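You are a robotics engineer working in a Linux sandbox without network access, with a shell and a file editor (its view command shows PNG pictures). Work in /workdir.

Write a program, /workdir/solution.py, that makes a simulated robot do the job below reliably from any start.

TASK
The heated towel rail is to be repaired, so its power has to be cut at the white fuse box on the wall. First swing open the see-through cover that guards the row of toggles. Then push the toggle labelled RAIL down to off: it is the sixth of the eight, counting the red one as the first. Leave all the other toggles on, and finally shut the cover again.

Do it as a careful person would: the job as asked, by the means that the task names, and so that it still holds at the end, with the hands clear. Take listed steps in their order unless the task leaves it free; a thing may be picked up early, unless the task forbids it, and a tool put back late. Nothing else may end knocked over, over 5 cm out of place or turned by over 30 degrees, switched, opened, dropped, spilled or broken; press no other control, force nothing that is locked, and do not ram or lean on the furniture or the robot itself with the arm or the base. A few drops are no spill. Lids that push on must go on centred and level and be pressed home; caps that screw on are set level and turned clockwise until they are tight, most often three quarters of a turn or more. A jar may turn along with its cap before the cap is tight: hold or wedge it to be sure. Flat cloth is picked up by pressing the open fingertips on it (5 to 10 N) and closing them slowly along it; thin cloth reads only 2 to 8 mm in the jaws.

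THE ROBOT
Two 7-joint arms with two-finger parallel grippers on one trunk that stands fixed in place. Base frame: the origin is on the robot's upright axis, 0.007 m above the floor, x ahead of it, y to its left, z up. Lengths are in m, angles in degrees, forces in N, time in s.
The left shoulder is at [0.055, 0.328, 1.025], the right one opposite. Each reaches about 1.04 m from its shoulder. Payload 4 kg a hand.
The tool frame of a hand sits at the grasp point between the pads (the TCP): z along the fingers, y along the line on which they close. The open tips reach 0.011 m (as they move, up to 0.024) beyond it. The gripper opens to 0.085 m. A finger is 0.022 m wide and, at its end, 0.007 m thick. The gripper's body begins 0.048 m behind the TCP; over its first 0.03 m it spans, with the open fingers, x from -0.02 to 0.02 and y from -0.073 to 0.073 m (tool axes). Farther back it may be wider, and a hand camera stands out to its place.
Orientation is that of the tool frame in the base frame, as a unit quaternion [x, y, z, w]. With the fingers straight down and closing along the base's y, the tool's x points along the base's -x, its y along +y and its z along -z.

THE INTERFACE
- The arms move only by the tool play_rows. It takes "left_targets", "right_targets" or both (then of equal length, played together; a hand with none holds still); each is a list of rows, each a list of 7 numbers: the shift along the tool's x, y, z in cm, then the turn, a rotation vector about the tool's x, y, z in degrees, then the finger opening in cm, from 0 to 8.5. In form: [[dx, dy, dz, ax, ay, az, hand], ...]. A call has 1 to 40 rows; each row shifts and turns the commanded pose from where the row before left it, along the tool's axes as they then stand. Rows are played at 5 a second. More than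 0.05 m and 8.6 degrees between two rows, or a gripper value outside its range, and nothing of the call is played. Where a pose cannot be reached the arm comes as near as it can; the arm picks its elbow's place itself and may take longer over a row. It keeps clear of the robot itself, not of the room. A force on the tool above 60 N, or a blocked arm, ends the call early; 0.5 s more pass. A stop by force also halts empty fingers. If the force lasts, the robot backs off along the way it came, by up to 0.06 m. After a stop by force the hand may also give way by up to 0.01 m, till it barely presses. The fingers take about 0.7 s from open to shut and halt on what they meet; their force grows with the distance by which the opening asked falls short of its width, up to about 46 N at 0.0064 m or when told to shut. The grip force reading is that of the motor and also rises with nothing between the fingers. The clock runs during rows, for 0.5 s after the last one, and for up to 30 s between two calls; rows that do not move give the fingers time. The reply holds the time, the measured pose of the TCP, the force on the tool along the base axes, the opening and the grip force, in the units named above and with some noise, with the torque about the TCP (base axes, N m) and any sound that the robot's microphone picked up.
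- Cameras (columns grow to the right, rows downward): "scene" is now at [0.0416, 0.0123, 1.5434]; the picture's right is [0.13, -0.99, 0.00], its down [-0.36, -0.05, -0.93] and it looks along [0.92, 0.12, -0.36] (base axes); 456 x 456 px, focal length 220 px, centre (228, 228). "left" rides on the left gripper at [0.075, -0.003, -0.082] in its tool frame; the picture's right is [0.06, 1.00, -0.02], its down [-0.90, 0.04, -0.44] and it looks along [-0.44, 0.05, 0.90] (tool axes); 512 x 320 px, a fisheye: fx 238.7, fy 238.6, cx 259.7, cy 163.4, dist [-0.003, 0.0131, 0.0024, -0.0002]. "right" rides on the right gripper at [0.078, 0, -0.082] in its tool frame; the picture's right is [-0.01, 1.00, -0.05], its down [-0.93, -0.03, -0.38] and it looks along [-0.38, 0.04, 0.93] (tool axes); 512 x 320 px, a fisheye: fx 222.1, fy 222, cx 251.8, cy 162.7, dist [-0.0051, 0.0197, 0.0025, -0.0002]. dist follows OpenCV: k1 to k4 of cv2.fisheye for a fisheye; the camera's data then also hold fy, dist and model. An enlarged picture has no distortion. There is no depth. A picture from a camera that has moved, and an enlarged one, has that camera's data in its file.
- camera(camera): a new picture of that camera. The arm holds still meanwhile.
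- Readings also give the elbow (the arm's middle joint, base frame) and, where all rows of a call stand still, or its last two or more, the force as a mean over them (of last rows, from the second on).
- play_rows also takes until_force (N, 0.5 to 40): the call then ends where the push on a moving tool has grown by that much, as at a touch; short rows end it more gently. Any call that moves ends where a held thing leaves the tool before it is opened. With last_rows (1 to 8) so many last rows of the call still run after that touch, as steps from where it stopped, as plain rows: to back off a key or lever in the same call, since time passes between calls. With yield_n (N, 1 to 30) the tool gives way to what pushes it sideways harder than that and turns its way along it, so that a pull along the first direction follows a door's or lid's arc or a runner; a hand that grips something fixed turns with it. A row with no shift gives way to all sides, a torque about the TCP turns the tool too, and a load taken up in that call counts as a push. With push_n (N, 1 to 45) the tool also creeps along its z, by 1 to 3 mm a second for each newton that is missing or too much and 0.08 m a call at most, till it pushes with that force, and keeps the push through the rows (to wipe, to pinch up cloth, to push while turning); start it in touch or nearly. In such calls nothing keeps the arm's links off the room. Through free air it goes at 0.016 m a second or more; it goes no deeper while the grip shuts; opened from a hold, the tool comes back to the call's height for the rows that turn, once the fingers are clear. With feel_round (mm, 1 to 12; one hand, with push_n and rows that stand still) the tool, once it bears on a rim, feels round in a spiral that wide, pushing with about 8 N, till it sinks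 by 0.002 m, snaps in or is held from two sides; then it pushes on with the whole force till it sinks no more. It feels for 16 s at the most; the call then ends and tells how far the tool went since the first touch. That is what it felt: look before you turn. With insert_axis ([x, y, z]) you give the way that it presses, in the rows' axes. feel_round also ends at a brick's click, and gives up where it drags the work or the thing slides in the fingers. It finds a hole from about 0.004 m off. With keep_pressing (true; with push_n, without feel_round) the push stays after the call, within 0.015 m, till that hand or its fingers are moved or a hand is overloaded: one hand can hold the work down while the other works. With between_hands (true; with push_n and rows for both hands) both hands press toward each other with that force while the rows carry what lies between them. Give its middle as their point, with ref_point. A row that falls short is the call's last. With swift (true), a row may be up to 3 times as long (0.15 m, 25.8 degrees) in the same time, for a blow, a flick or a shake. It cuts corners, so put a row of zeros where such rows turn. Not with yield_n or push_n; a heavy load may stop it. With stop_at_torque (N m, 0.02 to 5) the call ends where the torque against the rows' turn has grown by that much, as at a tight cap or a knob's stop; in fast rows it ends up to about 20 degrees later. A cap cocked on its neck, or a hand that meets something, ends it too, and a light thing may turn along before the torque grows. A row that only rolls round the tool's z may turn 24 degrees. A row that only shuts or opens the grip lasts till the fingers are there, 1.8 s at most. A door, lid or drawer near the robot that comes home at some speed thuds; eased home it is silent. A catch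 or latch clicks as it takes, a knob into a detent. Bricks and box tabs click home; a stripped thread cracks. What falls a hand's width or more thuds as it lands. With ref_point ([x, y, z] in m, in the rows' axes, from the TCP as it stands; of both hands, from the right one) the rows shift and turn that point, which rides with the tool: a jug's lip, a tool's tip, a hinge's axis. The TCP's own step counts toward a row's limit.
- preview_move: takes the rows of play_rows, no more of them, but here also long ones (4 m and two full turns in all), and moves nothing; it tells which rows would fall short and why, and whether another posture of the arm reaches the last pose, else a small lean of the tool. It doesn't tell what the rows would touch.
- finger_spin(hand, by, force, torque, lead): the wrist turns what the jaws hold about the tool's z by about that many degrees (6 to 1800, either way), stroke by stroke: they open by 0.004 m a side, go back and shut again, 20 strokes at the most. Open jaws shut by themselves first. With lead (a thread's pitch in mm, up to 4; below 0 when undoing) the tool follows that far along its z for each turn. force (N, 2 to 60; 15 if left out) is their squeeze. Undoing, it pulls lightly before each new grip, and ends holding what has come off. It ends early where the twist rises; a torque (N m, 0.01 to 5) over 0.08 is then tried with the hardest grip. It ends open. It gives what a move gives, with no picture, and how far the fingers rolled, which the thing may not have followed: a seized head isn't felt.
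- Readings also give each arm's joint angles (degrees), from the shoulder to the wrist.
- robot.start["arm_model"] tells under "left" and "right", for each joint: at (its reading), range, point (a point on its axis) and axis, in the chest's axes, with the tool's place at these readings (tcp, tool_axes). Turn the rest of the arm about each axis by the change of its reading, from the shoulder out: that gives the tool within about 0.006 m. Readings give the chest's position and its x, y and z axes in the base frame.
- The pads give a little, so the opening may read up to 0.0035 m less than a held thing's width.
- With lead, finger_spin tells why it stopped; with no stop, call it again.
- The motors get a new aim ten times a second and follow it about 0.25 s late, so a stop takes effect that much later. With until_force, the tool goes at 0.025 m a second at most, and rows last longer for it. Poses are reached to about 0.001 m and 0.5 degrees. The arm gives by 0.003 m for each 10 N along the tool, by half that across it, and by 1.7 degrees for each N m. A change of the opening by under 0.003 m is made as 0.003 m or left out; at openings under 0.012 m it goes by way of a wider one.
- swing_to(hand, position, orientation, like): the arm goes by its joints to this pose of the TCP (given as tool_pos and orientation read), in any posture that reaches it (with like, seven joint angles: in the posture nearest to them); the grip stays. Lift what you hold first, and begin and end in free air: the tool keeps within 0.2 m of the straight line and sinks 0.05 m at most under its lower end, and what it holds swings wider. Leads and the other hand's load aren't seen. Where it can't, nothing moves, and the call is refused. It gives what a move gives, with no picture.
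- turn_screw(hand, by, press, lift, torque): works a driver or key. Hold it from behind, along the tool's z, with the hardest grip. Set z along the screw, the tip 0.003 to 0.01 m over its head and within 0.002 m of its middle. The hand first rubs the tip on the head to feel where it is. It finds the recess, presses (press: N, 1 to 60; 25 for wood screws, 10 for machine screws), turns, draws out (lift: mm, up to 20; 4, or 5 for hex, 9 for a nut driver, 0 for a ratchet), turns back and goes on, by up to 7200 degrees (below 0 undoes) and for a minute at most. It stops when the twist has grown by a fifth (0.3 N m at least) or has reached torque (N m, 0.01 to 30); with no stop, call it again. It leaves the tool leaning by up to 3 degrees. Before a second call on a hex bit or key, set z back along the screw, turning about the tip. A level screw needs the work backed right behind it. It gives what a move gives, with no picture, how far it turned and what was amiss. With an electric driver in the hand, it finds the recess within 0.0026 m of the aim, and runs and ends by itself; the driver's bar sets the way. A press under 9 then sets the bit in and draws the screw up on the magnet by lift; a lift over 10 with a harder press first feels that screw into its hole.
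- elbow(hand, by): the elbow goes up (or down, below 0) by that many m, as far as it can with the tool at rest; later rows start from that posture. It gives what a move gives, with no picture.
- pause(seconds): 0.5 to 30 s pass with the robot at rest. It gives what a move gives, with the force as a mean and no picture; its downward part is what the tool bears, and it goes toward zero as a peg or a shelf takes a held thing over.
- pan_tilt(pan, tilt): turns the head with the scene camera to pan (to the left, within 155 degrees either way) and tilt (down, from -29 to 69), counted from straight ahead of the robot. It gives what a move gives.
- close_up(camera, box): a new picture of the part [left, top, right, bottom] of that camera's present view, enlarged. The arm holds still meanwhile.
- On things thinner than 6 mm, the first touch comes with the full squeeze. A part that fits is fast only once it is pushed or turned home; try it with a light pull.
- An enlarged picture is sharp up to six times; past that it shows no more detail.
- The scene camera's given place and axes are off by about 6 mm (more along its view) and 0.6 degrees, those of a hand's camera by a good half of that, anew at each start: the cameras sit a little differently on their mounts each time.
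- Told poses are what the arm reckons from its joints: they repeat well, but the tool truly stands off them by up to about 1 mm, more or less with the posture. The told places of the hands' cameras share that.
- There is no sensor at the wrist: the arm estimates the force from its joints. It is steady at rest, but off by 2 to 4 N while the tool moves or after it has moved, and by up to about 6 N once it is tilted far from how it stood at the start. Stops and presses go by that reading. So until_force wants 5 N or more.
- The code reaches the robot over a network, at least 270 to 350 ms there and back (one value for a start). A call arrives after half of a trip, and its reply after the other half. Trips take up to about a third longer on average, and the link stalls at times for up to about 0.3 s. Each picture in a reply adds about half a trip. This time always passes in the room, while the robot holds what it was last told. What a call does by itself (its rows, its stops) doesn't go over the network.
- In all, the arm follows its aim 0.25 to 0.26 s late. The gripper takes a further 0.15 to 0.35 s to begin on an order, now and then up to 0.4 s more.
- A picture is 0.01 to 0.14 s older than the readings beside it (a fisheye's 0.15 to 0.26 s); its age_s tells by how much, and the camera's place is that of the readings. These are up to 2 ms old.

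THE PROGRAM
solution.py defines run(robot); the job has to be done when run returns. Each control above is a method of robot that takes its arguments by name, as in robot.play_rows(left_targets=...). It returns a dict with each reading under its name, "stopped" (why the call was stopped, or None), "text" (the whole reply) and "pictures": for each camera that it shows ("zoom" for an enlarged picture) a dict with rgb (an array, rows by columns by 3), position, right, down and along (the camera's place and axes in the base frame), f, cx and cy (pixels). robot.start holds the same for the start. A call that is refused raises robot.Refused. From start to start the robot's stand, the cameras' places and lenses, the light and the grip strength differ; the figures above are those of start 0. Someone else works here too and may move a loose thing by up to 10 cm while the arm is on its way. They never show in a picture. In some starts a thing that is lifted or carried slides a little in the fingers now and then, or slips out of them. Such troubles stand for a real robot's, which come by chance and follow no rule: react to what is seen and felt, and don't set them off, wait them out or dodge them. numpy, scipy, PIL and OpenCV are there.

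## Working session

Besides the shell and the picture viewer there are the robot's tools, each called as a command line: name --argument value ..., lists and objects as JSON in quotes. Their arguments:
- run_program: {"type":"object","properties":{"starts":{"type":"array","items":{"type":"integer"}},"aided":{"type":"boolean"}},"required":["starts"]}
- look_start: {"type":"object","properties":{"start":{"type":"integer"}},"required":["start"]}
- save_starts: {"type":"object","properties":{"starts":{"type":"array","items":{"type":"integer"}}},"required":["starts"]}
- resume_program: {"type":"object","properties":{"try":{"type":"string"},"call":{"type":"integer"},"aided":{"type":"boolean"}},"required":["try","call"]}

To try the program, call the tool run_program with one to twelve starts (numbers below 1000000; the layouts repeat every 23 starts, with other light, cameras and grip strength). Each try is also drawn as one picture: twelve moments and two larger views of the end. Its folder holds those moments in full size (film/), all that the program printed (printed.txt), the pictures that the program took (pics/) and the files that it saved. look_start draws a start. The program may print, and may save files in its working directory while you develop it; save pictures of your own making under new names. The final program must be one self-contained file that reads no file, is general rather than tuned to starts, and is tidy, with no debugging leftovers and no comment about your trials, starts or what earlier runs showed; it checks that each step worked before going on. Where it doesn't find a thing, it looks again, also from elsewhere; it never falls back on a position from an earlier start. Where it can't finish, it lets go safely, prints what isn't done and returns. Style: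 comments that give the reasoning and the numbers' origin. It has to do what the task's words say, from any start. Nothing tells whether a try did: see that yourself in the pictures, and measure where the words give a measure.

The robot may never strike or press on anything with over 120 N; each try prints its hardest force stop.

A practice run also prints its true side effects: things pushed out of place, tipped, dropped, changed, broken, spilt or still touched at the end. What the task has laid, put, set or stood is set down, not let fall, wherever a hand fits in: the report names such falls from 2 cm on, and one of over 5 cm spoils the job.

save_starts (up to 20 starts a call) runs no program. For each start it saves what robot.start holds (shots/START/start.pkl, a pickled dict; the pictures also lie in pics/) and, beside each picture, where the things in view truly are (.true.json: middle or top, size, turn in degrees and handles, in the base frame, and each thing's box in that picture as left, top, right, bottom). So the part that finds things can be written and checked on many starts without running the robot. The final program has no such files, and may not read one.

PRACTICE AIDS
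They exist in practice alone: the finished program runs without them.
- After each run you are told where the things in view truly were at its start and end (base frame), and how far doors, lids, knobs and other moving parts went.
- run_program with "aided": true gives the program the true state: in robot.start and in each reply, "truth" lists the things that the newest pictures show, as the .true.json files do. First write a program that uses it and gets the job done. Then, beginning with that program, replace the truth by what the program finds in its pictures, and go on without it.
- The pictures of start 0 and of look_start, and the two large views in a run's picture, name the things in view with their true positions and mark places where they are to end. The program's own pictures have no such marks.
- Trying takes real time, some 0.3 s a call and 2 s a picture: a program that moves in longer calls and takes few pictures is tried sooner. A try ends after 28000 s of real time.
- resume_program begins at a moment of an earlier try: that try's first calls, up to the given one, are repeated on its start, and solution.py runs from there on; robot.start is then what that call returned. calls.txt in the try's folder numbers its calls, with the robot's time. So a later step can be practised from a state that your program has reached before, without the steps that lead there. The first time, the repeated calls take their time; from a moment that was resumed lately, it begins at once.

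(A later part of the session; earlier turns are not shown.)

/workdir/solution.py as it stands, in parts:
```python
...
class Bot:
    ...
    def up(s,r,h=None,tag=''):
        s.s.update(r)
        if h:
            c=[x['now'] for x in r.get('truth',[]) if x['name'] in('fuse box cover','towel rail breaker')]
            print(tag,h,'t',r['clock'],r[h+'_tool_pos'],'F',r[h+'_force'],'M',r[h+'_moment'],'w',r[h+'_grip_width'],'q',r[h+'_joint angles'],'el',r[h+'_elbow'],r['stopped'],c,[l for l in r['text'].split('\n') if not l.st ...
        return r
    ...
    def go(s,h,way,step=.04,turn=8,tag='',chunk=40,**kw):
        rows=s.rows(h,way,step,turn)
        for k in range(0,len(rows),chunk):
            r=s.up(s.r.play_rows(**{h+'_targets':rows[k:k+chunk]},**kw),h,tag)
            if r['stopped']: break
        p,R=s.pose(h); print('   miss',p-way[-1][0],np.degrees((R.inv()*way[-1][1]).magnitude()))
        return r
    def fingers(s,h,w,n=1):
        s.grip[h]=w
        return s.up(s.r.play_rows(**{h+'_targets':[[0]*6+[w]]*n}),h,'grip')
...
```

View /workdir/m0.png

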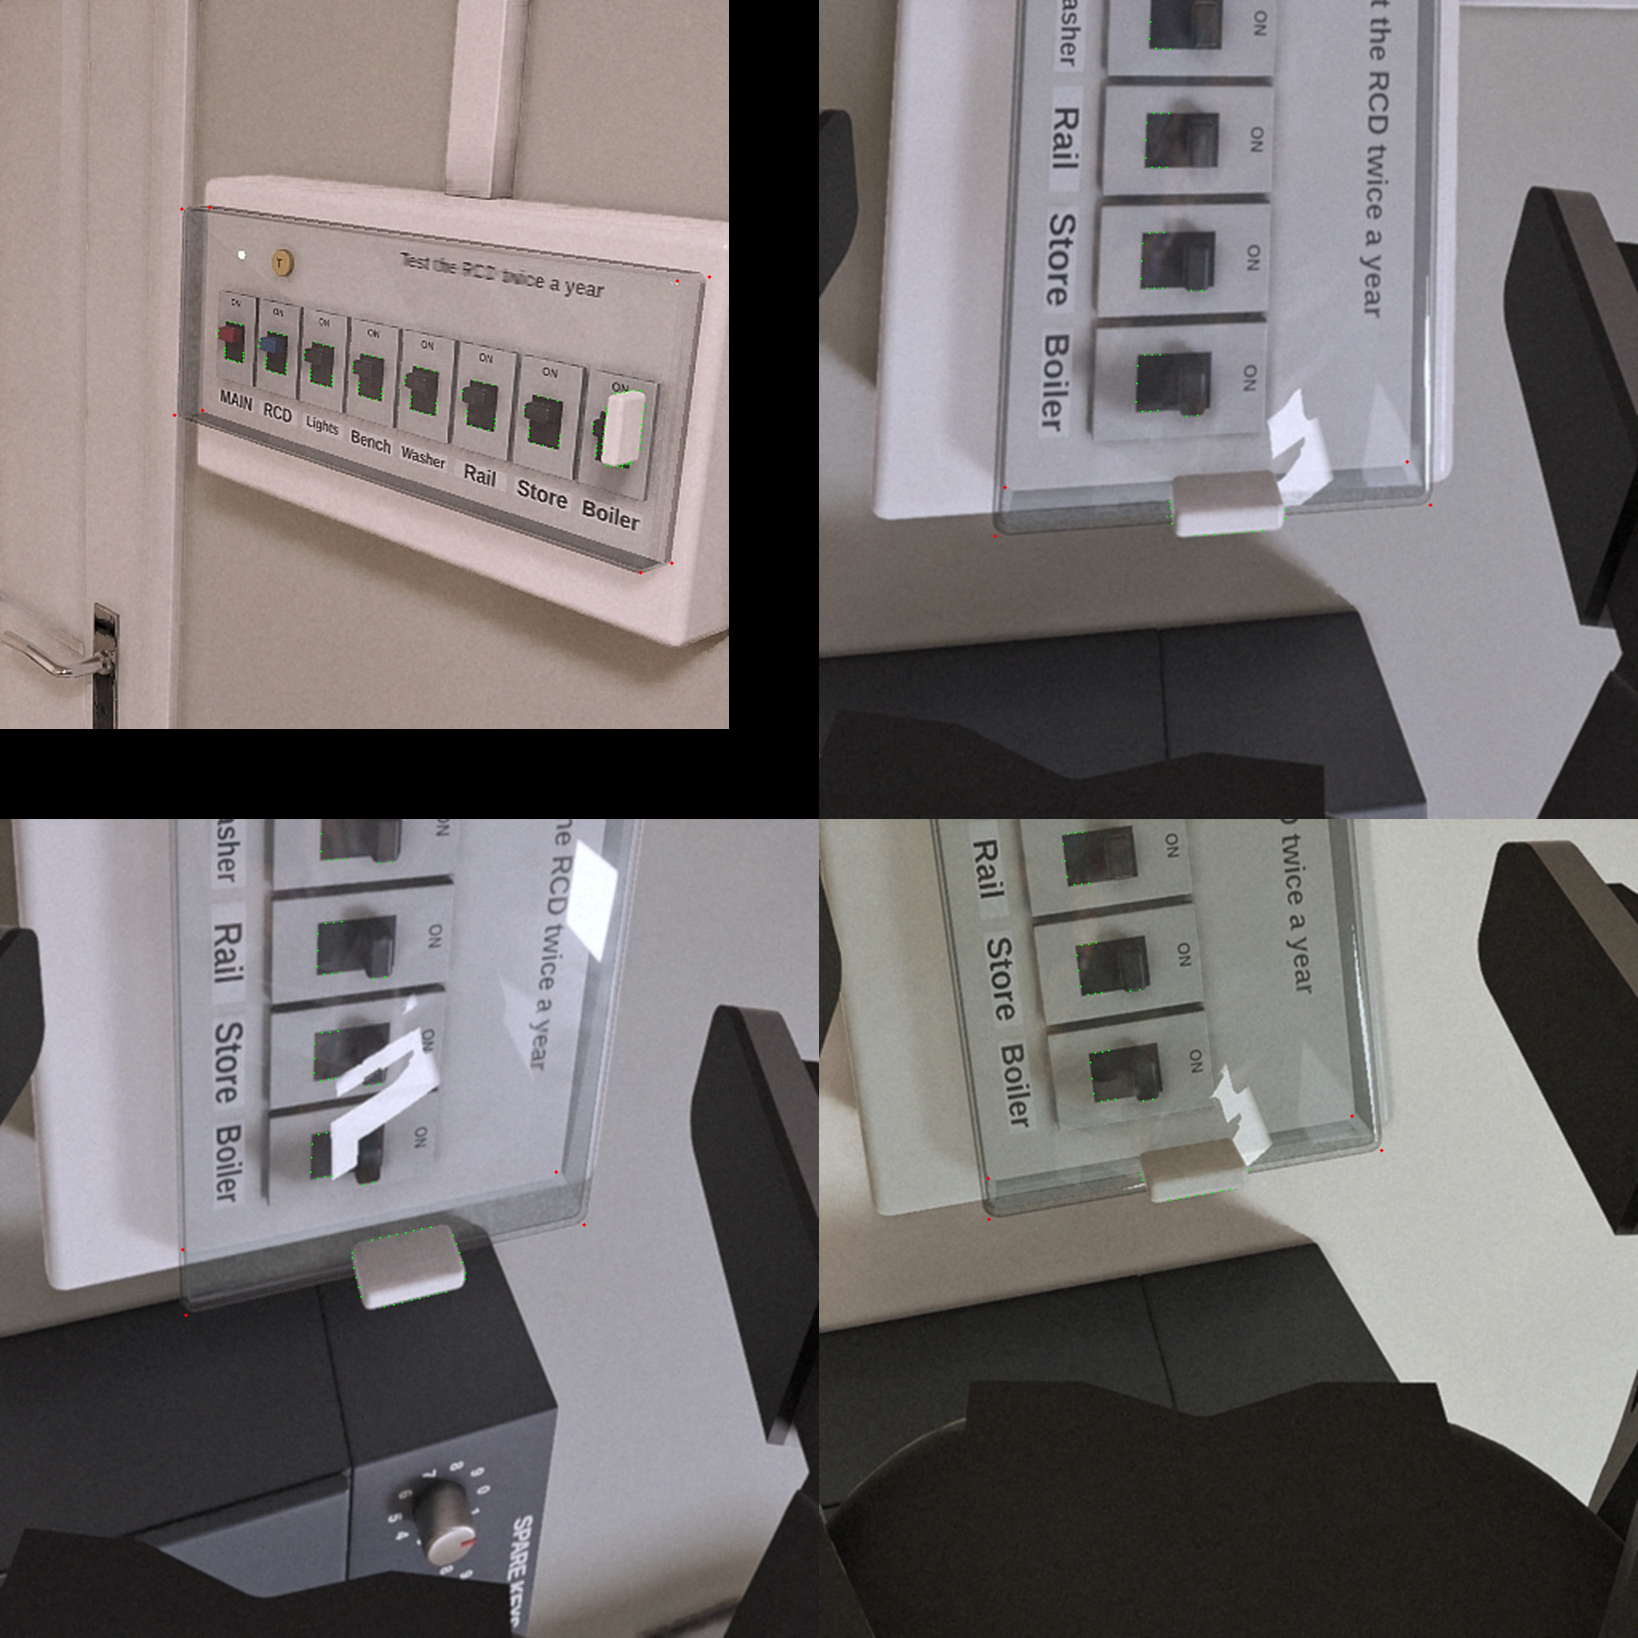

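```bash
cd /workdir; cat > main.py <<'E'
"""Cut the towel rail's power: open the fuse box's cover, push toggle six down, shut the cover.

The box is found by its row of eight dark slots, the first with a red toggle and the second with
a blue one. Only its proportions are taken as known. Its place, heading and size, and the way the
cameras sit on their mounts, are fitted to the slots' edges in pictures from the head and hands.

The cover's handle is an upright fin. It is pinched by its top and bottom, so that it can pivot
between the pads: no arm here could turn with the cover all the way. The box hangs at the edge of
the arms' reach, so each stroke goes to the arm that reaches it, with a hand-over where needed.
"""
import copy

import cv2
import numpy as np
from scipy import ndimage
from scipy.optimize import least_squares
from scipy.spatial.transform import Rotation

# The box's proportions, triangulated from pictures, in mm at scale 1. Axes: u to the right along
# the wall, n out of it, z up; the origin lies on the hinge, level with the handle's middle.
SLOT_U = 43.3 + 48.0 * np.arange(8)
RAIL = 5                                    # the sixth toggle, the red one being the first
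FACE_N = -20.5                              # the breakers' faces, in which the slots lie
SLOT_HALF, SLOT_TOP, SLOT_BOTTOM = 11.0, -2.8, -32.8
TOGGLE_TIP_N, TOGGLE_HALF_WIDTH, TOGGLE_HALF_HEIGHT = -10.0, 9.0, 5.0
ON_Z, OFF_Z = -10.8, -24.8                  # a toggle's middle at the two ends of its slide
FIN = ((401, 2, -20), (411, 26, 20), 3.0)   # opposite corners and edge radius; turns with the cover
TRAY = ((2, -26, -82), (418, 2, 82), 3.0)   # the see-through cover itself
FIN_PIVOT = (406.0, 15.5, 0.0)              # the middle of the patch that the pads hold
SMALLEST_SCALE = 0.9                        # sizes vary by 8 percent; the smallest box is the nearest

# The task's figures for how far the told camera poses are off (mm along the picture's right, down
# and along, then degrees about them): by the mount, and anew in each posture of an arm.
MOUNT_SIGMA = {"scene": np.array([6, 6, 10, 0.6, 0.6, 0.6]),
               "left": np.array([3.5, 3.5, 5, 0.35, 0.35, 0.35]),
               "right": np.array([3.5, 3.5, 5, 0.35, 0.35, 0.35])}
POSTURE_SIGMA = np.array([0.4, 0.4, 0.4, 0.05, 0.05, 0.05])

# The hand, in m and tool axes. It works level, closing up and down, its camera to the left (+x).
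HANDS = ("left", "right")
PINCH = np.array([-0.0035, 0.0, 0.0115])    # 10 mm behind the tips; off centre, to clear the cover's edge
PAD_CORNER = np.array([-0.011, 0.0, 0.023])  # the corner of the nearly shut tips that is nearest the wall
FIN_JAWS, TOGGLE_JAWS, WIDE_JAWS = 0.068, 0.026, 0.085
WALL_CLEARANCE = 0.25                       # the camera's bracket sweeps 0.14 m round a rolling hand

# Angles in degrees. A heading is the fingers' direction, from square to the wall toward the hinge.
MAX_HEADING = 50.0      # beyond it the gripper's body nears whatever hangs beside the box
MAX_LEAN = 108.0        # heading + cover angle; at about 115 the fingers' sides meet the cover's edge
WIDE_OPEN = 95.0        # past a right angle, yet well short of the hinge's stop
OPEN_ENOUGH = 75.0      # from here on a hand and its camera pass the cover on their way to the toggle
SHUT_WITHIN = 0.8       # 6 mm at the handle: more than the errors of sight and feel, less than the catch

UP = np.array([0.0, 0.0, 1.0])


class Trouble(Exception):
    """A step could not be done."""


# ---------------------------------------------------------------------------------- geometry

def unit(v):
    return v / np.maximum(np.linalg.norm(v, axis=-1, keepdims=True), 1e-12)


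def level(yaw):
    """Level unit vector(s) at that bearing."""
    a = np.radians(yaw)
    return np.stack([np.cos(a), np.sin(a), np.zeros_like(a)], axis=-1)


def bearing(v):
    return float(np.degrees(np.arctan2(v[1], v[0])))


def wall_axes(yaw):
    """Rows u, n, z for a wall (or several) that is faced squarely at that bearing."""
    right = level(yaw - 90.0)
    return np.stack([right, -level(yaw), np.broadcast_to(UP, right.shape)], axis=-2)


def tool_orientation(yaw, pitch=0.0, roll=0.0):
    """Fingers at that bearing and elevation; unrolled, the camera is on their left."""
    z = level(yaw) * np.cos(np.radians(pitch)) + UP * np.sin(np.radians(pitch))
    x = level(yaw + 90.0)
    return (Rotation.from_matrix(np.column_stack([x, np.cross(z, x), z]))
            * Rotation.from_euler("z", roll, degrees=True))


class Box:
    """Where the fuse box hangs and how large it is."""

    def __init__(self, hinge, yaw, scale):
        self.hinge, self.yaw, self.scale = np.asarray(hinge, float), float(yaw), float(scale)
        self.out = -level(self.yaw)
        self.mm = self.scale / 1000.0

    def point(self, local, angle=0.0):
        """Base-frame place of model points; of the cover's, when it is open by that angle."""
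        return self.hinge + self.mm * np.asarray(local, float) @ wall_axes(self.yaw - angle)

    def local(self, point, angle=0.0):
        return wall_axes(self.yaw - angle) @ (point - self.hinge) / self.mm

    def cover_angle(self, fin_pivot):
        """The cover's angle that puts the fin's pivot at this place."""
        return bearing(self.local(fin_pivot)) - bearing(FIN_PIVOT)


# ------------------------------------------------------------------------------------ seeing

class View:
    """A picture with its camera."""

    def __init__(self, camera, picture):
        self.camera = camera
        self.position = np.array(picture["position"], float)
        self.axes = np.column_stack([picture["right"], picture["down"], picture["along"]])
        self.f, self.dist = picture["f"], picture.get("dist")
        self.centre = np.array([picture["cx"], picture["cy"]]) - 0.5    # as an array index
        self.size = np.array(picture["rgb"].shape[1::-1])
        # In logarithms a contrast is the same in any light and under any colour cast.
        self.colour = cv2.GaussianBlur(np.log(picture["rgb"].astype(np.float32) + 10), (0, 0), 0.8)
        self.shade = self.colour.mean(axis=2)
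        # Edges are placed in plain grey: the logarithm would draw them toward their dark side.
        self.grey = cv2.GaussianBlur(picture["rgb"].astype(np.float32).mean(axis=2), (0, 0), 0.7)

    def moved(self, by):
        """The same picture, its camera shifted (mm) and turned (degrees) in its own axes."""
        view = copy.copy(self)
        view.position = self.position + self.axes @ by[:3] / 1000.0
        view.axes = self.axes @ cv2.Rodrigues(np.radians(by[3:]))[0]
        return view

    def project(self, points):
        p = (points - self.position) @ self.axes
        xy = p[..., :2] / np.maximum(p[..., 2:], 1e-3)
        if self.dist is not None:
            theta = np.arctan(np.linalg.norm(xy, axis=-1, keepdims=True))
            xy = unit(xy) * theta * np.polyval([*self.dist[::-1], 1.0], theta ** 2)
        return self.centre + self.f * xy

    def ray(self, pixel):
        return unit(self.axes @ np.append((pixel - self.centre) / self.f, 1.0))

    def shows(self, pixels):
        return ((pixels >= 3) & (pixels <= self.size - 4)).all(axis=-1)


def sample(image, pixels, order=1):
    return ndimage.map_coordinates(image, [pixels[..., 1], pixels[..., 0]], order=order, mode="nearest")


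def row_score(view, hinges, yaws, scale):
    """For each guess at the box, 0 to 1: are the eight slots darker than the faces round them?"""
    # A slot's middle, then the face below, above and on both sides of it.
    spots = [(0, -19), (0, -41), (0, 5), (-16.5, -29), (16.5, -29)]
    probes = np.array([(u + du, FACE_N, z) for u in SLOT_U for du, z in spots]) * scale / 1000.0
    pixels = view.project(hinges[:, None] + probes @ wall_axes(yaws)).reshape(len(hinges), 8, -1, 2)
    shade = sample(view.shade, pixels)
    contrast = np.maximum(shade[..., 1:].min(axis=-1) - shade[..., 0], 0.0)
    # Behind the cover a slot is about half as bright as its face: a contrast of 0.7.
    return (np.tanh(contrast / 0.4) * view.shows(pixels).all(axis=-1)).mean(axis=1)


def find_row(view, scale):
    """Search a whole picture for the toggles: from each red spot, try all headings and distances."""
    def tint(a, b):
        ratio = view.colour[..., a] - view.colour[..., b]
        return ratio - cv2.blur(ratio, (61, 61))

    red, blue = tint(0, 1), cv2.dilate(tint(2, 0), np.ones((5, 5)))
    labels, count = ndimage.label(red > 0.18)       # half of what the red toggle shows through the cover
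    strength = ndimage.maximum(red, labels, np.arange(1, count + 1)) if count else []
    # These steps move the row's far end by less than a quarter of a slot.
    slants, distances = (g.ravel() for g in np.meshgrid(np.arange(-74.0, 75.0, 2.0),
                                                        np.geomspace(0.2, 1.7, 180)))
    toggle_n = (FACE_N + TOGGLE_TIP_N) / 2
    first = np.array([SLOT_U[0], toggle_n, ON_Z]) * scale / 1000.0
    found, best = None, 0.5
    for label in np.argsort(strength)[::-1][:15] + 1:
        ray = view.ray(np.array(ndimage.center_of_mass(red, labels, label))[::-1])
        yaws = bearing(ray) + slants
        hinges = view.position + distances[:, None] * ray - first @ wall_axes(yaws)
        scores = row_score(view, hinges, yaws, scale)
        box = Box(hinges[scores.argmax()], yaws[scores.argmax()], scale)
        second = view.project(box.point([(SLOT_U[1], toggle_n, ON_Z)]))
        if scores.max() > best and sample(blue, second)[0] > 0.15:
            found, best = box, scores.max()
    return found


def snap_to_row(view, box):
    """Slide a nearly right box along the wall onto the slots, by less than half their pitch."""
    steps = np.arange(-20.0, 21.0, 2.0)
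    hinges = box.point([(u, 0.0, z) for u in steps for z in steps])
    scores = row_score(view, hinges, np.full(len(hinges), box.yaw), box.scale)
    return Box(hinges[scores >= 0.9 * scores.max()].mean(axis=0), box.yaw, box.scale)


class SlotEdges:
    """Points on the slots' rims, each with the dark-to-light step that one picture shows near it."""

    def __init__(self, view, box, within):
        rim = [(du, SLOT_BOTTOM, 0, -1) for du in (-7, 0, 7)]
        rim += [(side * SLOT_HALF, z, side, 0) for side in (-1, 1) for z in (-30, -27, -24)]
        if box.local(view.position)[2] > ON_Z:      # from below, the toggles hide the top rims
            rim += [(du, SLOT_TOP, 0, 1) for du in (-7, 0, 7)]
        points = np.array([(u + du, FACE_N, z) for u in SLOT_U for du, z, _, _ in rim])
        outward = np.array([(du, 0, dz) for _, _, du, dz in rim] * len(SLOT_U))
        pixels = view.project(box.point(points))
        along = unit(view.project(box.point(points + outward[:, ::-1])) - pixels)
        across = view.project(box.point(points + outward)) - pixels
        across -= along * (across * along).sum(axis=1, keepdims=True)
        normals = unit(across)
        reach = np.maximum(within * np.linalg.norm(across, axis=1), 1.5)
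        line = pixels[:, None] + normals[:, None] * np.outer(reach, np.linspace(-1, 1, 61))[..., None]
        light, dark = (sum(sample(view.grey, line + (side * normals + k * along)[:, None], order=3)
                           for k in (-1, 0, 1)) / 3 for side in (0.7, -0.7))
        step = light - dark
        peak = step.argmax(axis=1)
        good = view.shows(pixels) & (step.max(axis=1) > 5.0) & (peak > 0) & (peak < 60)   # 5: over the grain
        self.tried = len(points)
        self.points, self.normals = points[good], normals[good]
        self.pixels = line[np.arange(len(peak)), peak][good]

    def misses(self, view, box):
        """How far the model's rims lie from the steps, in pixels."""
        return ((view.project(box.point(self.points)) - self.pixels) * self.normals).sum(axis=1)

    def residuals(self, view, box, sigma=0.5):
        """The misses under a Cauchy loss: glare, the fin and the fingers make false steps."""
        r = self.misses(view, box) / sigma
        return np.sign(r) * np.sqrt(np.log1p(r * r))


def trace_slots(view, box):
    """The slots' edges in one picture, closing in from a rough box; None if they aren't there."""
    freedom = np.array([50.0, 50.0, 50.0, 3.0, 3.0, 3.0])      # as rough as find_row may be
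    x = np.zeros(6)
    for within, sigma in ((8.0, 1.5), (4.0, 0.7), (2.5, 0.5)):
        edges = SlotEdges(view.moved(x * freedom), box, within)
        x = least_squares(lambda y: np.append(edges.residuals(view.moved(y * freedom), box, sigma), y),
                          x, max_nfev=40).x
    fits = np.abs(edges.misses(view.moved(x * freedom), box)) < 0.8
    edges.points, edges.normals, edges.pixels = edges.points[fits], edges.normals[fits], edges.pixels[fits]
    return edges if fits.sum() >= 0.45 * edges.tried else None


def adjust(box, traced):
    """Fit the box and the cameras' mounts to all (view, edges). Also gives the worst view's miss."""
    cameras = list(MOUNT_SIGMA)
    # The box is left nearly free. One picture can't tell its size, so it keeps the one given.
    sigma = np.concatenate([[0.5, 0.5, 0.5, 30.0, 0.3 if len(traced) > 1 else 1e-6],
                            *MOUNT_SIGMA.values(), np.tile(POSTURE_SIGMA, len(traced))])

    def unpack(x):
        y = x * sigma
        offsets = y[5:].reshape(-1, 6)
        fitted = Box(box.hinge + y[:3], box.yaw + y[3], box.scale + y[4])
        mounts = dict(zip(cameras, offsets))
        misses = [edges.misses(view.moved(mounts[view.camera] + posture), fitted)
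                  for (view, edges), posture in zip(traced, offsets[len(cameras):])]
        return fitted, mounts, misses

    x = least_squares(lambda y: np.concatenate([*(m / 0.5 for m in unpack(y)[2]), y]),
                      np.zeros(len(sigma)), method="lm").x
    fitted, mounts, misses = unpack(x)
    return fitted, mounts, max(np.sqrt(np.mean(m ** 2)) for m in misses)


def outline(block, eye, spacing):
    """Points on a rounded block's outline as seen from the eye, with the outline's direction."""
    low, high, radius = np.array(block[0]) + block[2], np.array(block[1]) - block[2], block[2]
    points, directions = [], []
    for axis, a, b in ((0, 1, 2), (1, 0, 2), (2, 0, 1)):
        count = max(int((high[axis] - low[axis]) / spacing), 1)
        for at_a, sees_a in ((low[a], eye[a] < low[a]), (high[a], eye[a] > high[a])):
            for at_b, sees_b in ((low[b], eye[b] < low[b]), (high[b], eye[b] > high[b])):
                if sees_a != sees_b:        # an edge between a seen and a hidden face
                    edge = np.empty((count, 3))
                    edge[:, axis] = np.linspace(low[axis], high[axis], 2 * count + 1)[1::2]
                    edge[:, a], edge[:, b] = at_a, at_b
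                    bulge = unit(np.cross(np.eye(3)[axis], edge[0] - eye))
                    points.append(edge + radius * bulge * np.sign(bulge @ (edge[0] - (low + high) / 2)))
                    directions.append(np.tile(np.eye(3)[axis], (count, 1)))
    if not points:
        return np.empty((0, 3)), np.empty((0, 3))
    return np.concatenate(points), np.concatenate(directions)


def cover_scores(view, box, angles):
    """For each angle, 0 to 1: how much of the fin's and the tray's outline lies on like edges."""
    smooth = cv2.GaussianBlur(view.grey, (0, 0), 1.0)
    gx, gy = (cv2.Sobel(smooth, cv2.CV_32F, *d) / (8 * (cv2.blur(smooth, (15, 15)) + 10))
              for d in ((1, 0), (0, 1)))
    # White on off-white: an edge counts from a slope of one percent a pixel on.
    edges = cv2.Canny((gx * 1e4).astype(np.int16), (gy * 1e4).astype(np.int16), 60, 120, L2gradient=True)
    distance, nearest = ndimage.distance_transform_edt(edges == 0, return_indices=True)
    normal = np.arctan2(gy, gx)[tuple(nearest)]
    scores = np.zeros(len(angles))
    for k, angle in enumerate(angles):
        eye = box.local(view.position, angle)
        tolerance = max(1.2, view.f / np.linalg.norm(eye - FIN_PIVOT))      # a millimetre, in pixels
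        for block, spacing, weight in ((FIN, 2.0, 0.6), (TRAY, 5.0, 0.4)):
            points, directions = outline(block, eye, spacing)
            pixels = view.project(box.point(points, angle))
            along = view.project(box.point(points + directions, angle)) - pixels
            seen = view.shows(pixels)
            alike = np.sin(sample(normal, pixels, order=0) - np.arctan2(along[:, 1], along[:, 0])) ** 16
            near = np.exp(-0.5 * (sample(distance, pixels) / tolerance) ** 2)
            # A few points at the picture's rim mustn't pass for a whole outline.
            scores[k] += weight * (alike * near)[seen].sum() / max(seen.sum(), 35)
    return scores


def toggle_reading(view, box, index):
    """Above 0 if the toggle looks on, below 0 if off; near 0 if this view can't tell.

    Black on black shows only from aslant, where the toggle's tip juts out over the light face.
    """
    eye = box.local(view.position)
    side = np.sign(SLOT_U[index] - eye[0])
    shades = []
    for z in (ON_Z, OFF_Z):
        tip = np.array([SLOT_U[index] + side * TOGGLE_HALF_WIDTH, TOGGLE_TIP_N, z])
        behind = eye + (tip - eye) * (FACE_N - eye[1]) / (tip[1] - eye[1])
        behind[0] = (behind[0] + SLOT_U[index] + side * SLOT_HALF) / 2
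        strip = behind + np.outer([-2, -1, 0, 1, 2], UP)
        shades.append(sample(view.shade, view.project(box.point(strip))).mean())
    return shades[1] - shades[0]


class Sight:
    """Takes the pictures and keeps what they tell of the box and of the cameras."""

    def __init__(self, robot):
        self.robot = robot
        self.box = None
        self.traced = []
        self.mounts = {camera: np.zeros(6) for camera in MOUNT_SIGMA}

    def count(self, camera):
        return sum(view.camera == camera for view, _ in self.traced)

    def whole(self, camera):
        return View(camera, self.robot.camera(camera=camera)["pictures"][camera])

    def enlarged(self, whole, middle, half):
        half = min(half, whole.size.min() / 2)
        middle = np.clip(middle, half, whole.size - half)
        frame = [int(v) for v in (*(middle - half), *(middle + half))]
        return View(whole.camera, self.robot.close_up(camera=whole.camera, box=frame)["pictures"]["zoom"])

    def look_at(self, camera, points, margin=1.1):
        whole = self.whole(camera)
        pixels = whole.moved(self.mounts[camera]).project(points)
        half = max(margin * np.ptp(pixels, axis=0).max() / 2, whole.size.max() / 12)    # sharp to six times
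        return self.enlarged(whole, (pixels.min(axis=0) + pixels.max(axis=0)) / 2, half)

    def look_at_row(self, camera, margin=1.1):
        return self.look_at(camera, self.box.point([(u, FACE_N, z) for u in (0, 420) for z in (-60, 30)]),
                            margin)

    def search(self):
        """Find the box with the head: tile by tile from the middle out, then turned elsewhere."""
        pan, tilt = self.robot.start["head pan, tilt"]
        for turn in (0, 25, -25, 70, -70):
            if turn:
                self.robot.pan_tilt(pan=float(np.clip(pan + turn, -150, 150)), tilt=tilt)
            whole = self.whole("scene")
            # Within the arms' reach the row spans under a fifth of the picture, the tiles' overlap.
            half = whole.size.min() / 5
            tiles = [(i, j) for i in (0, 0.75, -0.75, 1.5, -1.5) for j in (0, -1.2, 1.2)]
            for tile in sorted(tiles, key=np.linalg.norm):
                view = self.enlarged(whole, whole.size / 2 + half * np.array(tile), half)
                self.box = find_row(view, SMALLEST_SCALE)
                if self.box is not None and self.measure("scene"):
                    return
        raise Trouble("the fuse box was not found")

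    def measure(self, camera):
        """Add a picture of the row to the fit; False if it doesn't show the row or doesn't agree."""
        sized = len(self.traced) > 1        # till then the box may hang a fifth farther off
        view = self.look_at_row(camera, 1.1 if sized or camera == "scene" else 1.6)
        rough = snap_to_row(view, self.box) if sized else find_row(view, self.box.scale)
        edges = None if rough is None else trace_slots(view, rough)
        if edges is None:
            return False
        box, mounts, miss = adjust(self.box, self.traced + [(view, edges)])
        if miss > 0.7 or any(np.abs(mounts[c] / MOUNT_SIGMA[c]).max() > 4.5 for c in mounts):
            return False
        self.box, self.mounts = box, mounts
        self.traced.append((view, edges))
        return True

    def cover_angle(self, camera, low, high):
        """The cover's angle if this camera sees it between the two; else None."""
        angles = np.arange(max(low, -1.0), high, 0.1)
        corners = [(u, n, z) for u in (370, 430) for n in (-30, 30) for z in (-45, 45)]
        view = self.look_at(camera, np.concatenate([self.box.point(corners, a) for a in angles[::10]]))
        scores = cover_scores(view.moved(self.mounts[camera]), self.box, angles)
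        return float(angles[scores.argmax()]) if scores.max() > 0.4 else None

    def toggle_is_on(self, index):
        """True only if the head plainly sees the toggle up."""
        view = self.look_at("scene", self.box.point([(SLOT_U[index], FACE_N, ON_Z)]))
        return toggle_reading(view.moved(self.mounts["scene"]), self.box, index) > 0.15


# ------------------------------------------------------------------------------------ moving

class Arm:
    """One arm: what it reaches, and moves through poses, each a (position, Rotation) of the TCP."""

    def __init__(self, robot, hand):
        self.robot, self.hand = robot, hand
        self.reading = robot.start
        self.jaws = WIDE_JAWS
        self.rest = None        # where it waits, hanging down, once it has been made ready
        self.way_back = []      # the poses by which it leaves its present work
        model = robot.start["arm_model"][hand]
        shoulder, elbow, wrist = (np.array(model["point"][k]) for k in (1, 3, 5))
        self.shoulder = robot.start["chest position"] + shoulder @ np.array(robot.start["chest axes"])
        self.stretched = np.linalg.norm(elbow - shoulder) + np.linalg.norm(wrist - elbow)
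        self.hand_length = np.linalg.norm(model["tcp"] - wrist)
        self.roll_sense = np.sign(np.dot(model["axis"][6], model["tcp"] - wrist))
        position, orientation = self.pose
        picture = robot.start["pictures"][hand]
        self.eye = orientation.inv().apply(picture["position"] - position)
        self.gaze = orientation.inv().apply(np.array(picture["along"]))

    @property
    def pose(self):
        return (np.array(self.reading[f"{self.hand}_tool_pos"]),
                Rotation.from_quat(self.reading[f"{self.hand}_orientation"]))

    @property
    def width(self):
        return self.reading[f"{self.hand}_grip_width"]

    def slack(self, pose):
        """By how much the wrist could still go out from the shoulder at this pose."""
        wrist = pose[0] - pose[1].apply([0.0, 0.0, self.hand_length])
        return self.stretched - np.linalg.norm(wrist - self.shoulder)

    def easiest(self, options, least_slack=0.007):
        """Of (pose, awkwardness), the best (pose, cost) in reach, or (None, inf).

        7 mm of slack leave the elbow bent by 16 degrees; more is worth some awkwardness.
        """
        best = None, np.inf
        for pose, awkwardness in options:
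            slack = self.slack(pose)
            cost = awkwardness + (max(0.07 - slack, 0.0) / 0.04) ** 2
            if slack >= least_slack and cost < best[1]:
                best = pose, cost
        return best

    def play(self, rows, **options):
        """Play rows of shift and turn at the present opening; True if they weren't stopped."""
        rows = [[*map(float, row), 100.0 * self.jaws] for row in rows]
        for k in range(0, len(rows), 40):
            self.reading = self.robot.play_rows(**{f"{self.hand}_targets": rows[k:k + 40]}, **options)
            if self.reading["stopped"]:
                return False
        return True

    def follow(self, poses, step=0.03, origin=None, **options):
        """Go through the poses in rows of at most step.

        Rows add to the commanded pose. In contact give the last planned pose as the origin: counted
        from the measured one, what the arm has given way would be added again with each call.
        """
        position, orientation = origin or self.pose
        rows = []
        for goal, facing in poses:
            turn = (orientation.inv() * facing).as_rotvec(degrees=True)
            count = int(max(np.linalg.norm(goal - position) / step, np.linalg.norm(turn) / 7.0)) + 1
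            for k in range(count):
                axes = orientation * Rotation.from_rotvec(turn * k / count, degrees=True)
                rows.append([*axes.inv().apply(goal - position) * 100.0 / count, *turn / count])
            position, orientation = goal, facing
        return self.play(rows, **options)

    def is_at(self, pose, within):
        position, orientation = self.pose
        return (np.linalg.norm(position - pose[0]) < within
                and np.degrees((orientation.inv() * pose[1]).magnitude()) < 2.5)

    def travel(self, poses):
        """Go through free air; True once it stands at the last pose."""
        if self.follow(poses) and not self.is_at(poses[-1], 0.004):
            self.follow(poses[-1:])
        return self.is_at(poses[-1], 0.004)

    def creep(self, poses):
        """Go the last centimetres, halting at a touch; True if it came to the last pose."""
        # 10 N is clear of the 2 to 4 N by which the force reading wanders in motion.
        if self.follow(poses, step=0.005, until_force=10) and not self.is_at(poses[-1], 0.001):
            self.follow(poses[-1:], step=0.002, until_force=10)
        return self.is_at(poses[-1], 0.003)

    def push(self, direction, force, free_way, step):
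        """Push until the force has grown by that much; True if it did. The stop eases it off again."""
        position, orientation = self.pose
        # At its softest the outstretched arm gives about 1.6 mm for each newton.
        goal = position + direction * (free_way + 0.0016 * force)
        step = max(step, np.linalg.norm(goal - position) / 39)      # one call: the growth counts per call
        return not self.follow([(goal, orientation)], step=step, until_force=force)

    def set_jaws(self, opening):
        self.jaws = opening
        self.play([np.zeros(6)])

    def make_ready(self, box):
        """Roll the hanging hand, away from the wall, till its camera is on the left."""
        position, orientation = self.pose
        shortfall = WALL_CLEARANCE - (position - box.hinge) @ box.out
        if shortfall > 0:
            position = position + shortfall * box.out
            self.travel([(position, orientation)])
        rest = position, tool_orientation(0.0, -90.0)
        roll = (orientation.inv() * rest[1]).as_rotvec(degrees=True)[2]
        # Of the two ways round, take the one that leaves the last joint nearer its middle.
        joint = self.reading[f"{self.hand}_joint angles"][6]
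        roll = min((roll, roll - 360.0 * np.sign(roll)), key=lambda r: abs(joint + self.roll_sense * r))
        count = int(abs(roll) / 15.0) + 1
        self.play([[0, 0, 0, 0, 0, roll / count]] * count)
        if not self.travel([rest]):
            raise Trouble(f"the {self.hand} hand could not be turned for the work")
        self.rest = rest

    def withdraw(self):
        """Leave the work the way it came, slowly at first, and go to rest."""
        way, self.way_back = self.way_back, []
        if way:
            self.follow(way[:-1], step=0.012)
        self.jaws = WIDE_JAWS
        if self.rest is not None and not self.is_at(self.rest, 0.02):
            self.travel(way[-1:] + [self.rest])
            if not self.is_at(self.rest, 0.02):
                raise Trouble(f"the {self.hand} arm did not get back to its rest")


# ----------------------------------------------------------------------------------- the job

class Job:
    def __init__(self, robot):
        self.sight = Sight(robot)
        self.arms = [Arm(robot, hand) for hand in HANDS]
        self.angle = None       # the cover's, as last seen or felt
        self.spans = {}         # for each arm, the cover's angles between which it reaches the fin

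    @property
    def box(self):
        return self.sight.box

    # Finding the box

    def locate(self):
        self.sight.search()
        self.find_cover()
        middle = self.box.point((SLOT_U.mean(), 200.0, 0.0))
        self.survey(min(self.arms, key=lambda arm: np.linalg.norm(middle - arm.shoulder)))
        for arm in self.arms:
            reached = [a for a in np.arange(0.0, WIDE_OPEN + 0.5) if self.fin_pose(arm, a) is not None]
            if reached:
                self.spans[arm] = min(reached), max(reached)
        if not any(low == 0.0 for low, _ in self.spans.values()):
            raise Trouble("the cover's handle is out of reach")

    def find_cover(self):
        """Find the cover's angle with the head: near where it was, else over all its swing."""
        if self.angle is not None:
            seen = self.sight.cover_angle("scene", self.angle - 6.0, self.angle + 6.0)
            if seen is not None:
                self.angle = seen
                return
        for low in (-1.0, 20.0, 45.0, 80.0):
            seen = self.sight.cover_angle("scene", low, 25.0 + 1.2 * low)
            if seen is not None:
                self.angle = seen
                return
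        raise Trouble("the cover's handle was not seen")

    def viewpoint(self, arm, swing, roll):
        """A pose, clear of the cover, from which the hand's camera looks at the row."""
        middle = self.box.point((SLOT_U.mean(), FACE_N, ON_Z))
        heading = np.clip(bearing(middle - arm.shoulder) - self.box.yaw, 22.0, 42.0) + swing
        # 0.14 m before the cover's edge leaves room for the fin and the open fingers.
        jut = TRAY[1][0] * self.box.mm * np.sin(np.radians(self.angle)) if self.angle < OPEN_ENOUGH else 0.0
        clearance = max(0.2, jut + 0.14)
        poses = []
        for pitch in range(-15, 36, 5):
            facing = tool_orientation(self.box.yaw + heading, pitch, roll)
            position, gaze = middle - facing.apply(arm.eye), facing.apply(arm.gaze)
            back = (clearance - (position - self.box.hinge) @ self.box.out) / (gaze @ self.box.out)
            poses.append((position + back * gaze, facing))
        return min(poses, key=lambda pose: abs(arm.slack(pose) - 0.16))     # elbow near a right angle

    def survey(self, arm):
        """Look at the row with a hand turned three ways: that tells its camera's mount from the box's place."""
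        if self.sight.count(arm.hand) >= 3:
            return
        arm.make_ready(self.box)
        for swing, roll in ((0, 0), (20, 45), (-18, 30), (15, -40), (-15, -25), (22, 0), (0, 55), (-10, 10)):
            arm.travel([self.viewpoint(arm, swing, roll)])
            self.sight.measure(arm.hand)
            if self.sight.count(arm.hand) >= 4:
                break
        arm.withdraw()
        if self.sight.count(arm.hand) < 3:
            raise Trouble(f"the {arm.hand} hand's camera did not make out the toggles")

    # The cover

    def fin_pose(self, arm, angle, offset=0.0):
        """The pose that pinches the fin at that angle of the cover, or stands off it; None if out of reach."""
        point = self.box.point(FIN_PIVOT, angle) + offset
        options = []
        # The hand always leans a little to the cover's free edge, which keeps its camera off the cover.
        steepest = MAX_HEADING if np.linalg.norm(offset) > 0.02 else min(MAX_HEADING, MAX_LEAN - angle)
        for heading in np.arange(steepest, max(10.0 - angle, -10.0), -1.0):
            facing = tool_orientation(self.box.yaw + heading)
            options.append(((point - facing.apply(PINCH), facing), ((heading - 20.0) / 25.0) ** 2))
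        # To press the cover home the arm needs some reach to spare.
        return arm.easiest(options, np.interp(angle, [30.0, 60.0], [0.022, 0.007]))[0]

    def way_to_fin(self, arm):
        """Poses from 0.15 m off to the fin: along the fingers, but never from behind the cover's plane."""
        grip = self.fin_pose(arm, self.angle)
        if grip is None:
            raise Trouble("the cover's handle is out of reach")
        yaw = min(bearing(grip[1].apply(UP)), self.box.yaw - self.angle + 80.0)
        way = [self.fin_pose(arm, self.angle, -gap * level(yaw)) for gap in (0.15, 0.06, 0.03)]
        if any(pose is None for pose in way):
            raise Trouble("there is no way to the cover's handle")
        return way + [grip]

    def holds_fin(self, arm):
        # The pads give by up to 3.5 mm.
        return abs(arm.width - (FIN[1][2] - FIN[0][2]) * self.box.mm) < 0.005

    def felt_angle(self, arm):
        position, orientation = arm.pose
        return self.box.cover_angle(position + orientation.apply(PINCH))

    def take_fin(self, arm):
        """Go up to the fin, check its place from there and pinch it; True if it is held."""
        way = self.way_to_fin(arm)
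        arm.jaws, arm.way_back = FIN_JAWS, way[1::-1]
        if not arm.travel(way[:2]):
            return False
        seen = self.sight.cover_angle(arm.hand, self.angle - 3.0, self.angle + 3.0)
        if seen is not None:
            self.angle = seen
            way = self.way_to_fin(arm)
        arm.way_back = way[2::-1]
        if not arm.creep(way[2:]):
            return False
        arm.set_jaws(0.0)
        return self.holds_fin(arm)

    def swing(self, arm, end):
        """Lead the held fin along its arc, and press the cover home if it is to be shut."""
        stop = max(end, 2.0)        # the last 14 mm go by feel
        origin = self.fin_pose(arm, self.angle)
        angles = np.linspace(self.angle, stop, int(abs(stop - self.angle) / 2.5) + 2)
        poses = [self.fin_pose(arm, a) for a in angles[1:]]
        if self.angle < 2.0:        # ease it out of the catch
            arm.follow(poses[:1], step=0.003, origin=origin)
            origin, poses = (None if arm.reading["stopped"] else poses[0]), poses[1:]
        arm.follow(poses, step=0.025, origin=origin)
        if end == 0.0 and self.holds_fin(arm) and self.felt_angle(arm) < 6.0:
            for force in (12, 25, 40):      # no harder than the catch needs; it may need 36 N
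                arm.push(-self.box.out, force, 0.02, step=0.002)
                if self.felt_angle(arm) < SHUT_WITHIN / 2 or not self.holds_fin(arm):
                    break
        self.angle = self.felt_angle(arm)
        return self.holds_fin(arm)

    def next_stroke(self, goal):
        """The arm that takes the cover nearest the goal, and the angle at which it is to let go."""
        def short_of(arm, angle):
            return abs(np.clip(angle, *self.spans[arm]) - angle)

        able = [arm for arm in self.spans if short_of(arm, max(self.angle, 0.0)) < 1.5]
        if not able:
            raise Trouble("the cover's handle is out of reach")
        arm = min(able, key=lambda a: (short_of(a, goal), a.rest is None))
        if short_of(arm, goal) == 0.0:
            return arm, goal
        # Hand over in the middle of what both arms reach.
        lows, highs = zip(*self.spans.values())
        return arm, (max(lows) + min(highs)) / 2

    def move_cover(self, goal, within):
        for _ in range(6):      # two strokes at most, and some to spare for a miss or a slip
            if abs(self.angle - goal) < within:
                return
            arm, end = self.next_stroke(goal)
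            self.survey(arm)
            led = self.take_fin(arm) and self.swing(arm, end)
            arm.set_jaws(FIN_JAWS)
            arm.withdraw()
            if not led or end == 0.0:
                self.find_cover()

    def open_cover(self):
        self.move_cover(max(high for _, high in self.spans.values()), 5.0)
        if self.angle < OPEN_ENOUGH:
            raise Trouble(f"the cover opened by only {self.angle:.0f} degrees")

    def shut_cover(self):
        self.move_cover(0.0, SHUT_WITHIN)
        if self.angle >= SHUT_WITHIN:
            raise Trouble(f"the cover stays open by {self.angle:.0f} degrees")

    # The toggle

    def toggle_pose(self, arm, gap=0.002):
        """The (pose, cost) with a finger above and one below the toggle, the tips that far off the face.

        The upper finger's flat rubber pad does the pushing: a finger's sloping back would slide off.
        """
        options = []
        for heading in np.arange(5.0, MAX_HEADING + 0.5):
            # Square to the wall the tip's middle belongs over the toggle; at 45 degrees, its corner.
            aside = TOGGLE_HALF_WIDTH * (1.0 - heading / 45.0)
            corner = self.box.point((SLOT_U[RAIL] + aside, FACE_N, ON_Z)) + gap * self.box.out
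            # Pointing up gains reach, but each degree takes the upper tip 0.5 mm back off the toggle.
            for pitch in range(7):
                facing = tool_orientation(self.box.yaw + heading, pitch)
                options.append(((corner - facing.apply(PAD_CORNER), facing),
                                ((heading - 12.0) / 25.0) ** 2 + (pitch / 2.5) ** 2))
        return arm.easiest(options)

    def push_toggle(self, arm, gap):
        """One go at the toggle; True if it was felt to come to a stop at the slot's lower end."""
        position, facing = self.toggle_pose(arm, gap)[0]
        back = -facing.apply(UP)
        way = [(position + distance * back, facing) for distance in (0.16, 0.035, 0.0)]
        arm.jaws, arm.way_back = TOGGLE_JAWS, way[1::-1]
        if not (arm.travel(way[:2]) and arm.creep(way[2:])):
            return False
        # The TCP's height when the upper pad lies on a toggle that is off.
        lowest = position[2] - arm.width / 2 + (TOGGLE_HALF_HEIGHT + OFF_Z - ON_Z) * self.box.mm
        for force in (18, 29, 40):      # no harder than it needs; a switch may need 36 N
            stopped = arm.push(-UP, force, arm.pose[0][2] - lowest, step=0.003)
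            left = arm.pose[0][2] - lowest
            if left < 0.001 or not stopped:
                break
        # Draw out level with the toggle as it now stands, so that the lower finger can't lift it.
        drop = (arm.pose[0][2] + 0.004 - position[2]) * UP
        arm.way_back = [(place + drop, facing) for place, _ in way[::-1]]
        return stopped and abs(left) < 0.004

    def switch_off(self):
        arm = min(self.arms, key=lambda a: self.toggle_pose(a)[1])
        if self.toggle_pose(arm)[0] is None:
            raise Trouble("the toggle is out of reach")
        self.survey(arm)
        for gap in (0.002, 0.0005, -0.001):     # after a miss, reach deeper
            felt_off = self.push_toggle(arm, gap)
            arm.withdraw()
            if felt_off and not self.sight.toggle_is_on(RAIL):
                return
        raise Trouble("the RAIL toggle did not go down")


def run(robot):
    job = Job(robot)
    steps = [("find the fuse box", job.locate), ("open the cover", job.open_cover),
             ("switch RAIL off", job.switch_off), ("shut the cover", job.shut_cover)]
    for k, (_, step) in enumerate(steps):
        try:
            step()
        except (Trouble, robot.Refused) as trouble:
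            print(f"Stopped: {trouble}. Not done: {', '.join(name for name, _ in steps[k:])}.")
            return
    print("Done: RAIL is off and the cover is shut.")
E
cat > dev.py <<'E'


# ---- development wrapper: logs only
import pickle as _pk, time as _tm
_LOG=[]; _DATA=[]; _T={}
def _log(*a): _LOG.append(' '.join(str(x) for x in a))
def _r(v,n=1): return np.round(np.asarray(v,float),n).tolist()
class _Spy:
    def __init__(s,r): s._r=r; s.start=r.start; s.Refused=r.Refused; s._tr(r.start)
    def _tr(s,r):
        for x in r.get('truth') or []: _T[x['name']]=x
    def __getattr__(s,n):
        def f(**k):
            r=getattr(s._r,n)(**k); s._tr(r)
            if n=='play_rows':
                h='left' if 'left_targets' in k else 'right'
                ex=[l[:110] for l in r['text'].split('\n') if not l.startswith(('left_','right_','clock','chest','head','left joints','right joints','stops so'))]
                b=_T.get('job').box
                _log('  ',h[0],len(k[h+'_targets']),k.get('until_force',''),'t',r['clock'],_r(b.local(np.array(r[h+'_tool_pos']))),'F',_r(wall_axes(b.yaw)@r[h+'_force'],0),'w',r[h+'_grip_width'],'q',[int(v) for v in r[h+'_joint angles']],'el',[int(v) for v in b.local(np.array(r[h+'_elbow']))],_now(),_T.get('towel rail breaker',{}).get('now'),*ex)
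            if n=='close_up': _T['pic']=(k['camera'],r['pictures']['zoom'])
            return r
        return f
def _now(): return _T.get('fuse box cover',{}).get('now')
def _true():
    c=_T.get('c0')
    if not c: return None
    h=np.array(c['handles'][0]);p=np.array(c['pivot'])
    return Box([p[0],p[1],h[2]],(bearing(h-p)+c['now']+92.25+180)%360-180,np.linalg.norm((h-p)[:2])/.4055)
def _wrap(o,n,after):
    g=getattr(o,n) if not isinstance(o,dict) else o[n]
    def f(*a,**k):
        t=_tm.process_time(); r=g(*a,**k); after(r,_tm.process_time()-t,*a); return r
    if isinstance(o,dict): o[n]=f
    else: setattr(o,n,f)
def _bx(b): return None if b is None else (b.hinge,b.yaw,b.scale)
def _m(r,t,s,cam):
    tb=_true(); _DATA.append(('measure',_T['pic'],r,_bx(s.box),_bx(tb)))
    _log('MEASURE',cam,r,'%.1fs'%t,'n',len(s.traced[-1][1].points) if r else '', 'scale %.3f'%s.box.scale,'mount',_r(s.mounts[cam],2),*(['err fin',_r(tb.local(s.box.point(FIN_PIVOT))-FIN_PIVOT),'hinge',_r(tb.local(s.box.hinge))] if tb else []))
def _c(r,t,view,box,angles):
    a=angles[r.argmax()]; far=abs(angles-a)>.8
    _DATA.append(('cover',_T['pic'],(view.position,view.axes),_bx(box),angles,_now()))
    _log('COVER',view.camera,'%.1fs'%t,'%.1f'%a,'true',_now(),'score %.2f next %.2f'%(r.max(),r[far].max() if far.any() else 0))
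def _g(r,t,view,box,i):
    _DATA.append(('toggle',_T['pic'],(view.position,view.axes),_bx(box))); _log('TOGGLE',i,'%.2f'%r)
_wrap(Sight,'measure',_m); _wrap(globals(),'cover_scores',_c); _wrap(globals(),'toggle_reading',_g)
_wrap(Job,'__init__',lambda r,t,s,*a:_T.update(job=s))
_wrap(Job,'locate',lambda r,t,s:_log('SPANS','%.1fs'%t,{a.hand:_r(v) for a,v in s.spans.items()}))
_wrap(Job,'swing',lambda r,t,s,arm,end:_log('SWING',arm.hand,end,r,'felt %.1f'%s.angle,'true',_now()))
_wrap(Job,'take_fin',lambda r,t,s,arm:_log('TAKE',arm.hand,r))
_wrap(Job,'push_toggle',lambda r,t,s,arm,gap:_log('PUSH',arm.hand,gap,r,'heading %.0f'%(bearing(arm.pose[1].apply(UP))-s.box.yaw),'pitch %.1f'%np.degrees(arm.pose[1].apply(UP)[2])))
_run=run
def run(robot):
    spy=_Spy(robot); _T['c0']=_T.get('fuse box cover')
    try: _run(spy)
    finally:
        open('log.txt','w').write('\n'.join(_LOG)+'\n'); _pk.dump(_DATA,open('data.pkl','wb'))
E
cat > t3.py <<'E'
import pickle,time,numpy as np
from main import *
np.set_printoptions(precision=2,suppress=True,linewidth=200)
for f in ('runs/004_start1','runs/004_start6'):
    pics,(P,R,yaw,now)=pickle.load(open(f+'/pics.pkl','rb')); tb=Box(P,yaw,R/.4055)
    V=[View(c,p) for c,k,p,_ in pics if k=='zoom']; V=V[:1]+V[1::2]
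    box=None;tr=[]
    for v in V:
        t=time.time()
        rough=snap_to_row(v,box) if len(tr)>1 else find_row(v,.9)
        box=box or rough
        e=trace_slots(v,rough)
        if e is None: print('none');continue
        tr.append((v,e)); box,m,miss=adjust(box,tr)
        A=np.arange(-1,25,.1);sc=cover_scores(v.moved(m[v.camera]),box,A)
        print(v.camera,len(e.points),e.tried,'miss %.2f'%miss,'s %.3f %.3f'%(box.scale,tb.scale),m[v.camera],tb.local(box.point(FIN_PIVOT))-FIN_PIVOT,tb.local(box.hinge),'cover %.1f %.2f %.2f'%(A[sc.argmax()],sc.max(),sc[abs(A-A[sc.argmax()])>.8].max()),'%.1fs'%(time.time()-t))
E
python3 t3.py; cat main.py dev.py > solution.py
```

```text
scene 90 96 miss 0.16 s 0.900 0.957 [-0.   -0.   -0.04 -0.31  0.02 -0.07] [20.22 36.03 10.18] [44.61 34.12 10.18] cover -0.1 0.66 0.49 0.5s
left 72 72 miss 0.16 s 0.946 0.957 [ 0.45 -0.42 -0.95 -0.08  0.   -0.3 ] [-2.05  1.33 -0.92] [ 2.73  0.37 -0.92] cover 0.1 0.69 0.37 0.4s
left 72 72 miss 0.16 s 0.945 0.957 [ 0.86 -0.9  -1.3  -0.02 -0.21 -0.3 ] [-2.97  1.59 -2.02] [ 2.05  1.34 -2.02] cover 0.1 0.68 0.45 0.4s
left 70 72 miss 0.16 s 0.949 0.957 [ 2.3   0.43 -0.75  0.01 -0.19 -0.3 ] [-1.58 -0.11 -0.07] [ 2.13 -0.21 -0.07] cover -0.0 0.76 0.68 0.4s
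left 63 72 miss 0.16 s 0.947 0.957 [ 3.58  0.37  0.15  0.   -0.19 -0.3 ] [-1.99 -0.08  1.34] [ 2.41 -0.19  1.34] cover 0.1 0.65 0.40 0.4s
left 63 72 miss 0.16 s 0.947 0.957 [ 3.77  0.37  0.11  0.02 -0.2  -0.29] [-1.98 -0.15  1.51] [ 2.35 -0.08  1.51] cover 0.2 0.35 0.33 0.4s
scene 91 96 miss 0.16 s 0.900 0.969 [-0.   -0.    0.02  0.1  -0.02  0.05] [28.96 42.79  7.4 ] [57.75 45.49  7.4 ] cover -0.1 0.67 0.51 0.5s
left 72 72 miss 0.16 s 0.973 0.969 [-0.77  0.55  0.5   0.05 -0.07  0.1 ] [ 0.97 -1.65 -1.4 ] [-0.69 -0.66 -1.4 ] cover 0.1 0.64 0.44 0.4s
left 72 72 miss 0.16 s 0.971 0.969 [-0.62  0.17 -0.22  0.11  0.06  0.13] [-0.24 -0.23 -0.66] [-1.05  0.89 -0.66] cover -0.0 0.52 0.44 0.4s
left 68 72 miss 0.16 s 0.972 0.969 [-0.16  0.42 -0.28  0.11  0.08  0.13] [ 0.3  -0.58  0.02] [-0.98  0.67  0.02] cover -1.0 0.57 0.55 0.4s
left 63 72 miss 0.16 s 0.971 0.969 [0.57 0.68 0.12 0.07 0.07 0.12] [ 0.68 -0.25  0.61] [-0.15  0.51  0.61] cover -0.0 0.52 0.43 0.4s
left 60 72 miss 0.16 s 0.971 0.969 [0.66 0.72 0.26 0.04 0.08 0.12] [ 0.84 -0.2   0.66] [0.1  0.34 0.66] cover 0.9 0.36 0.28 0.4s
```

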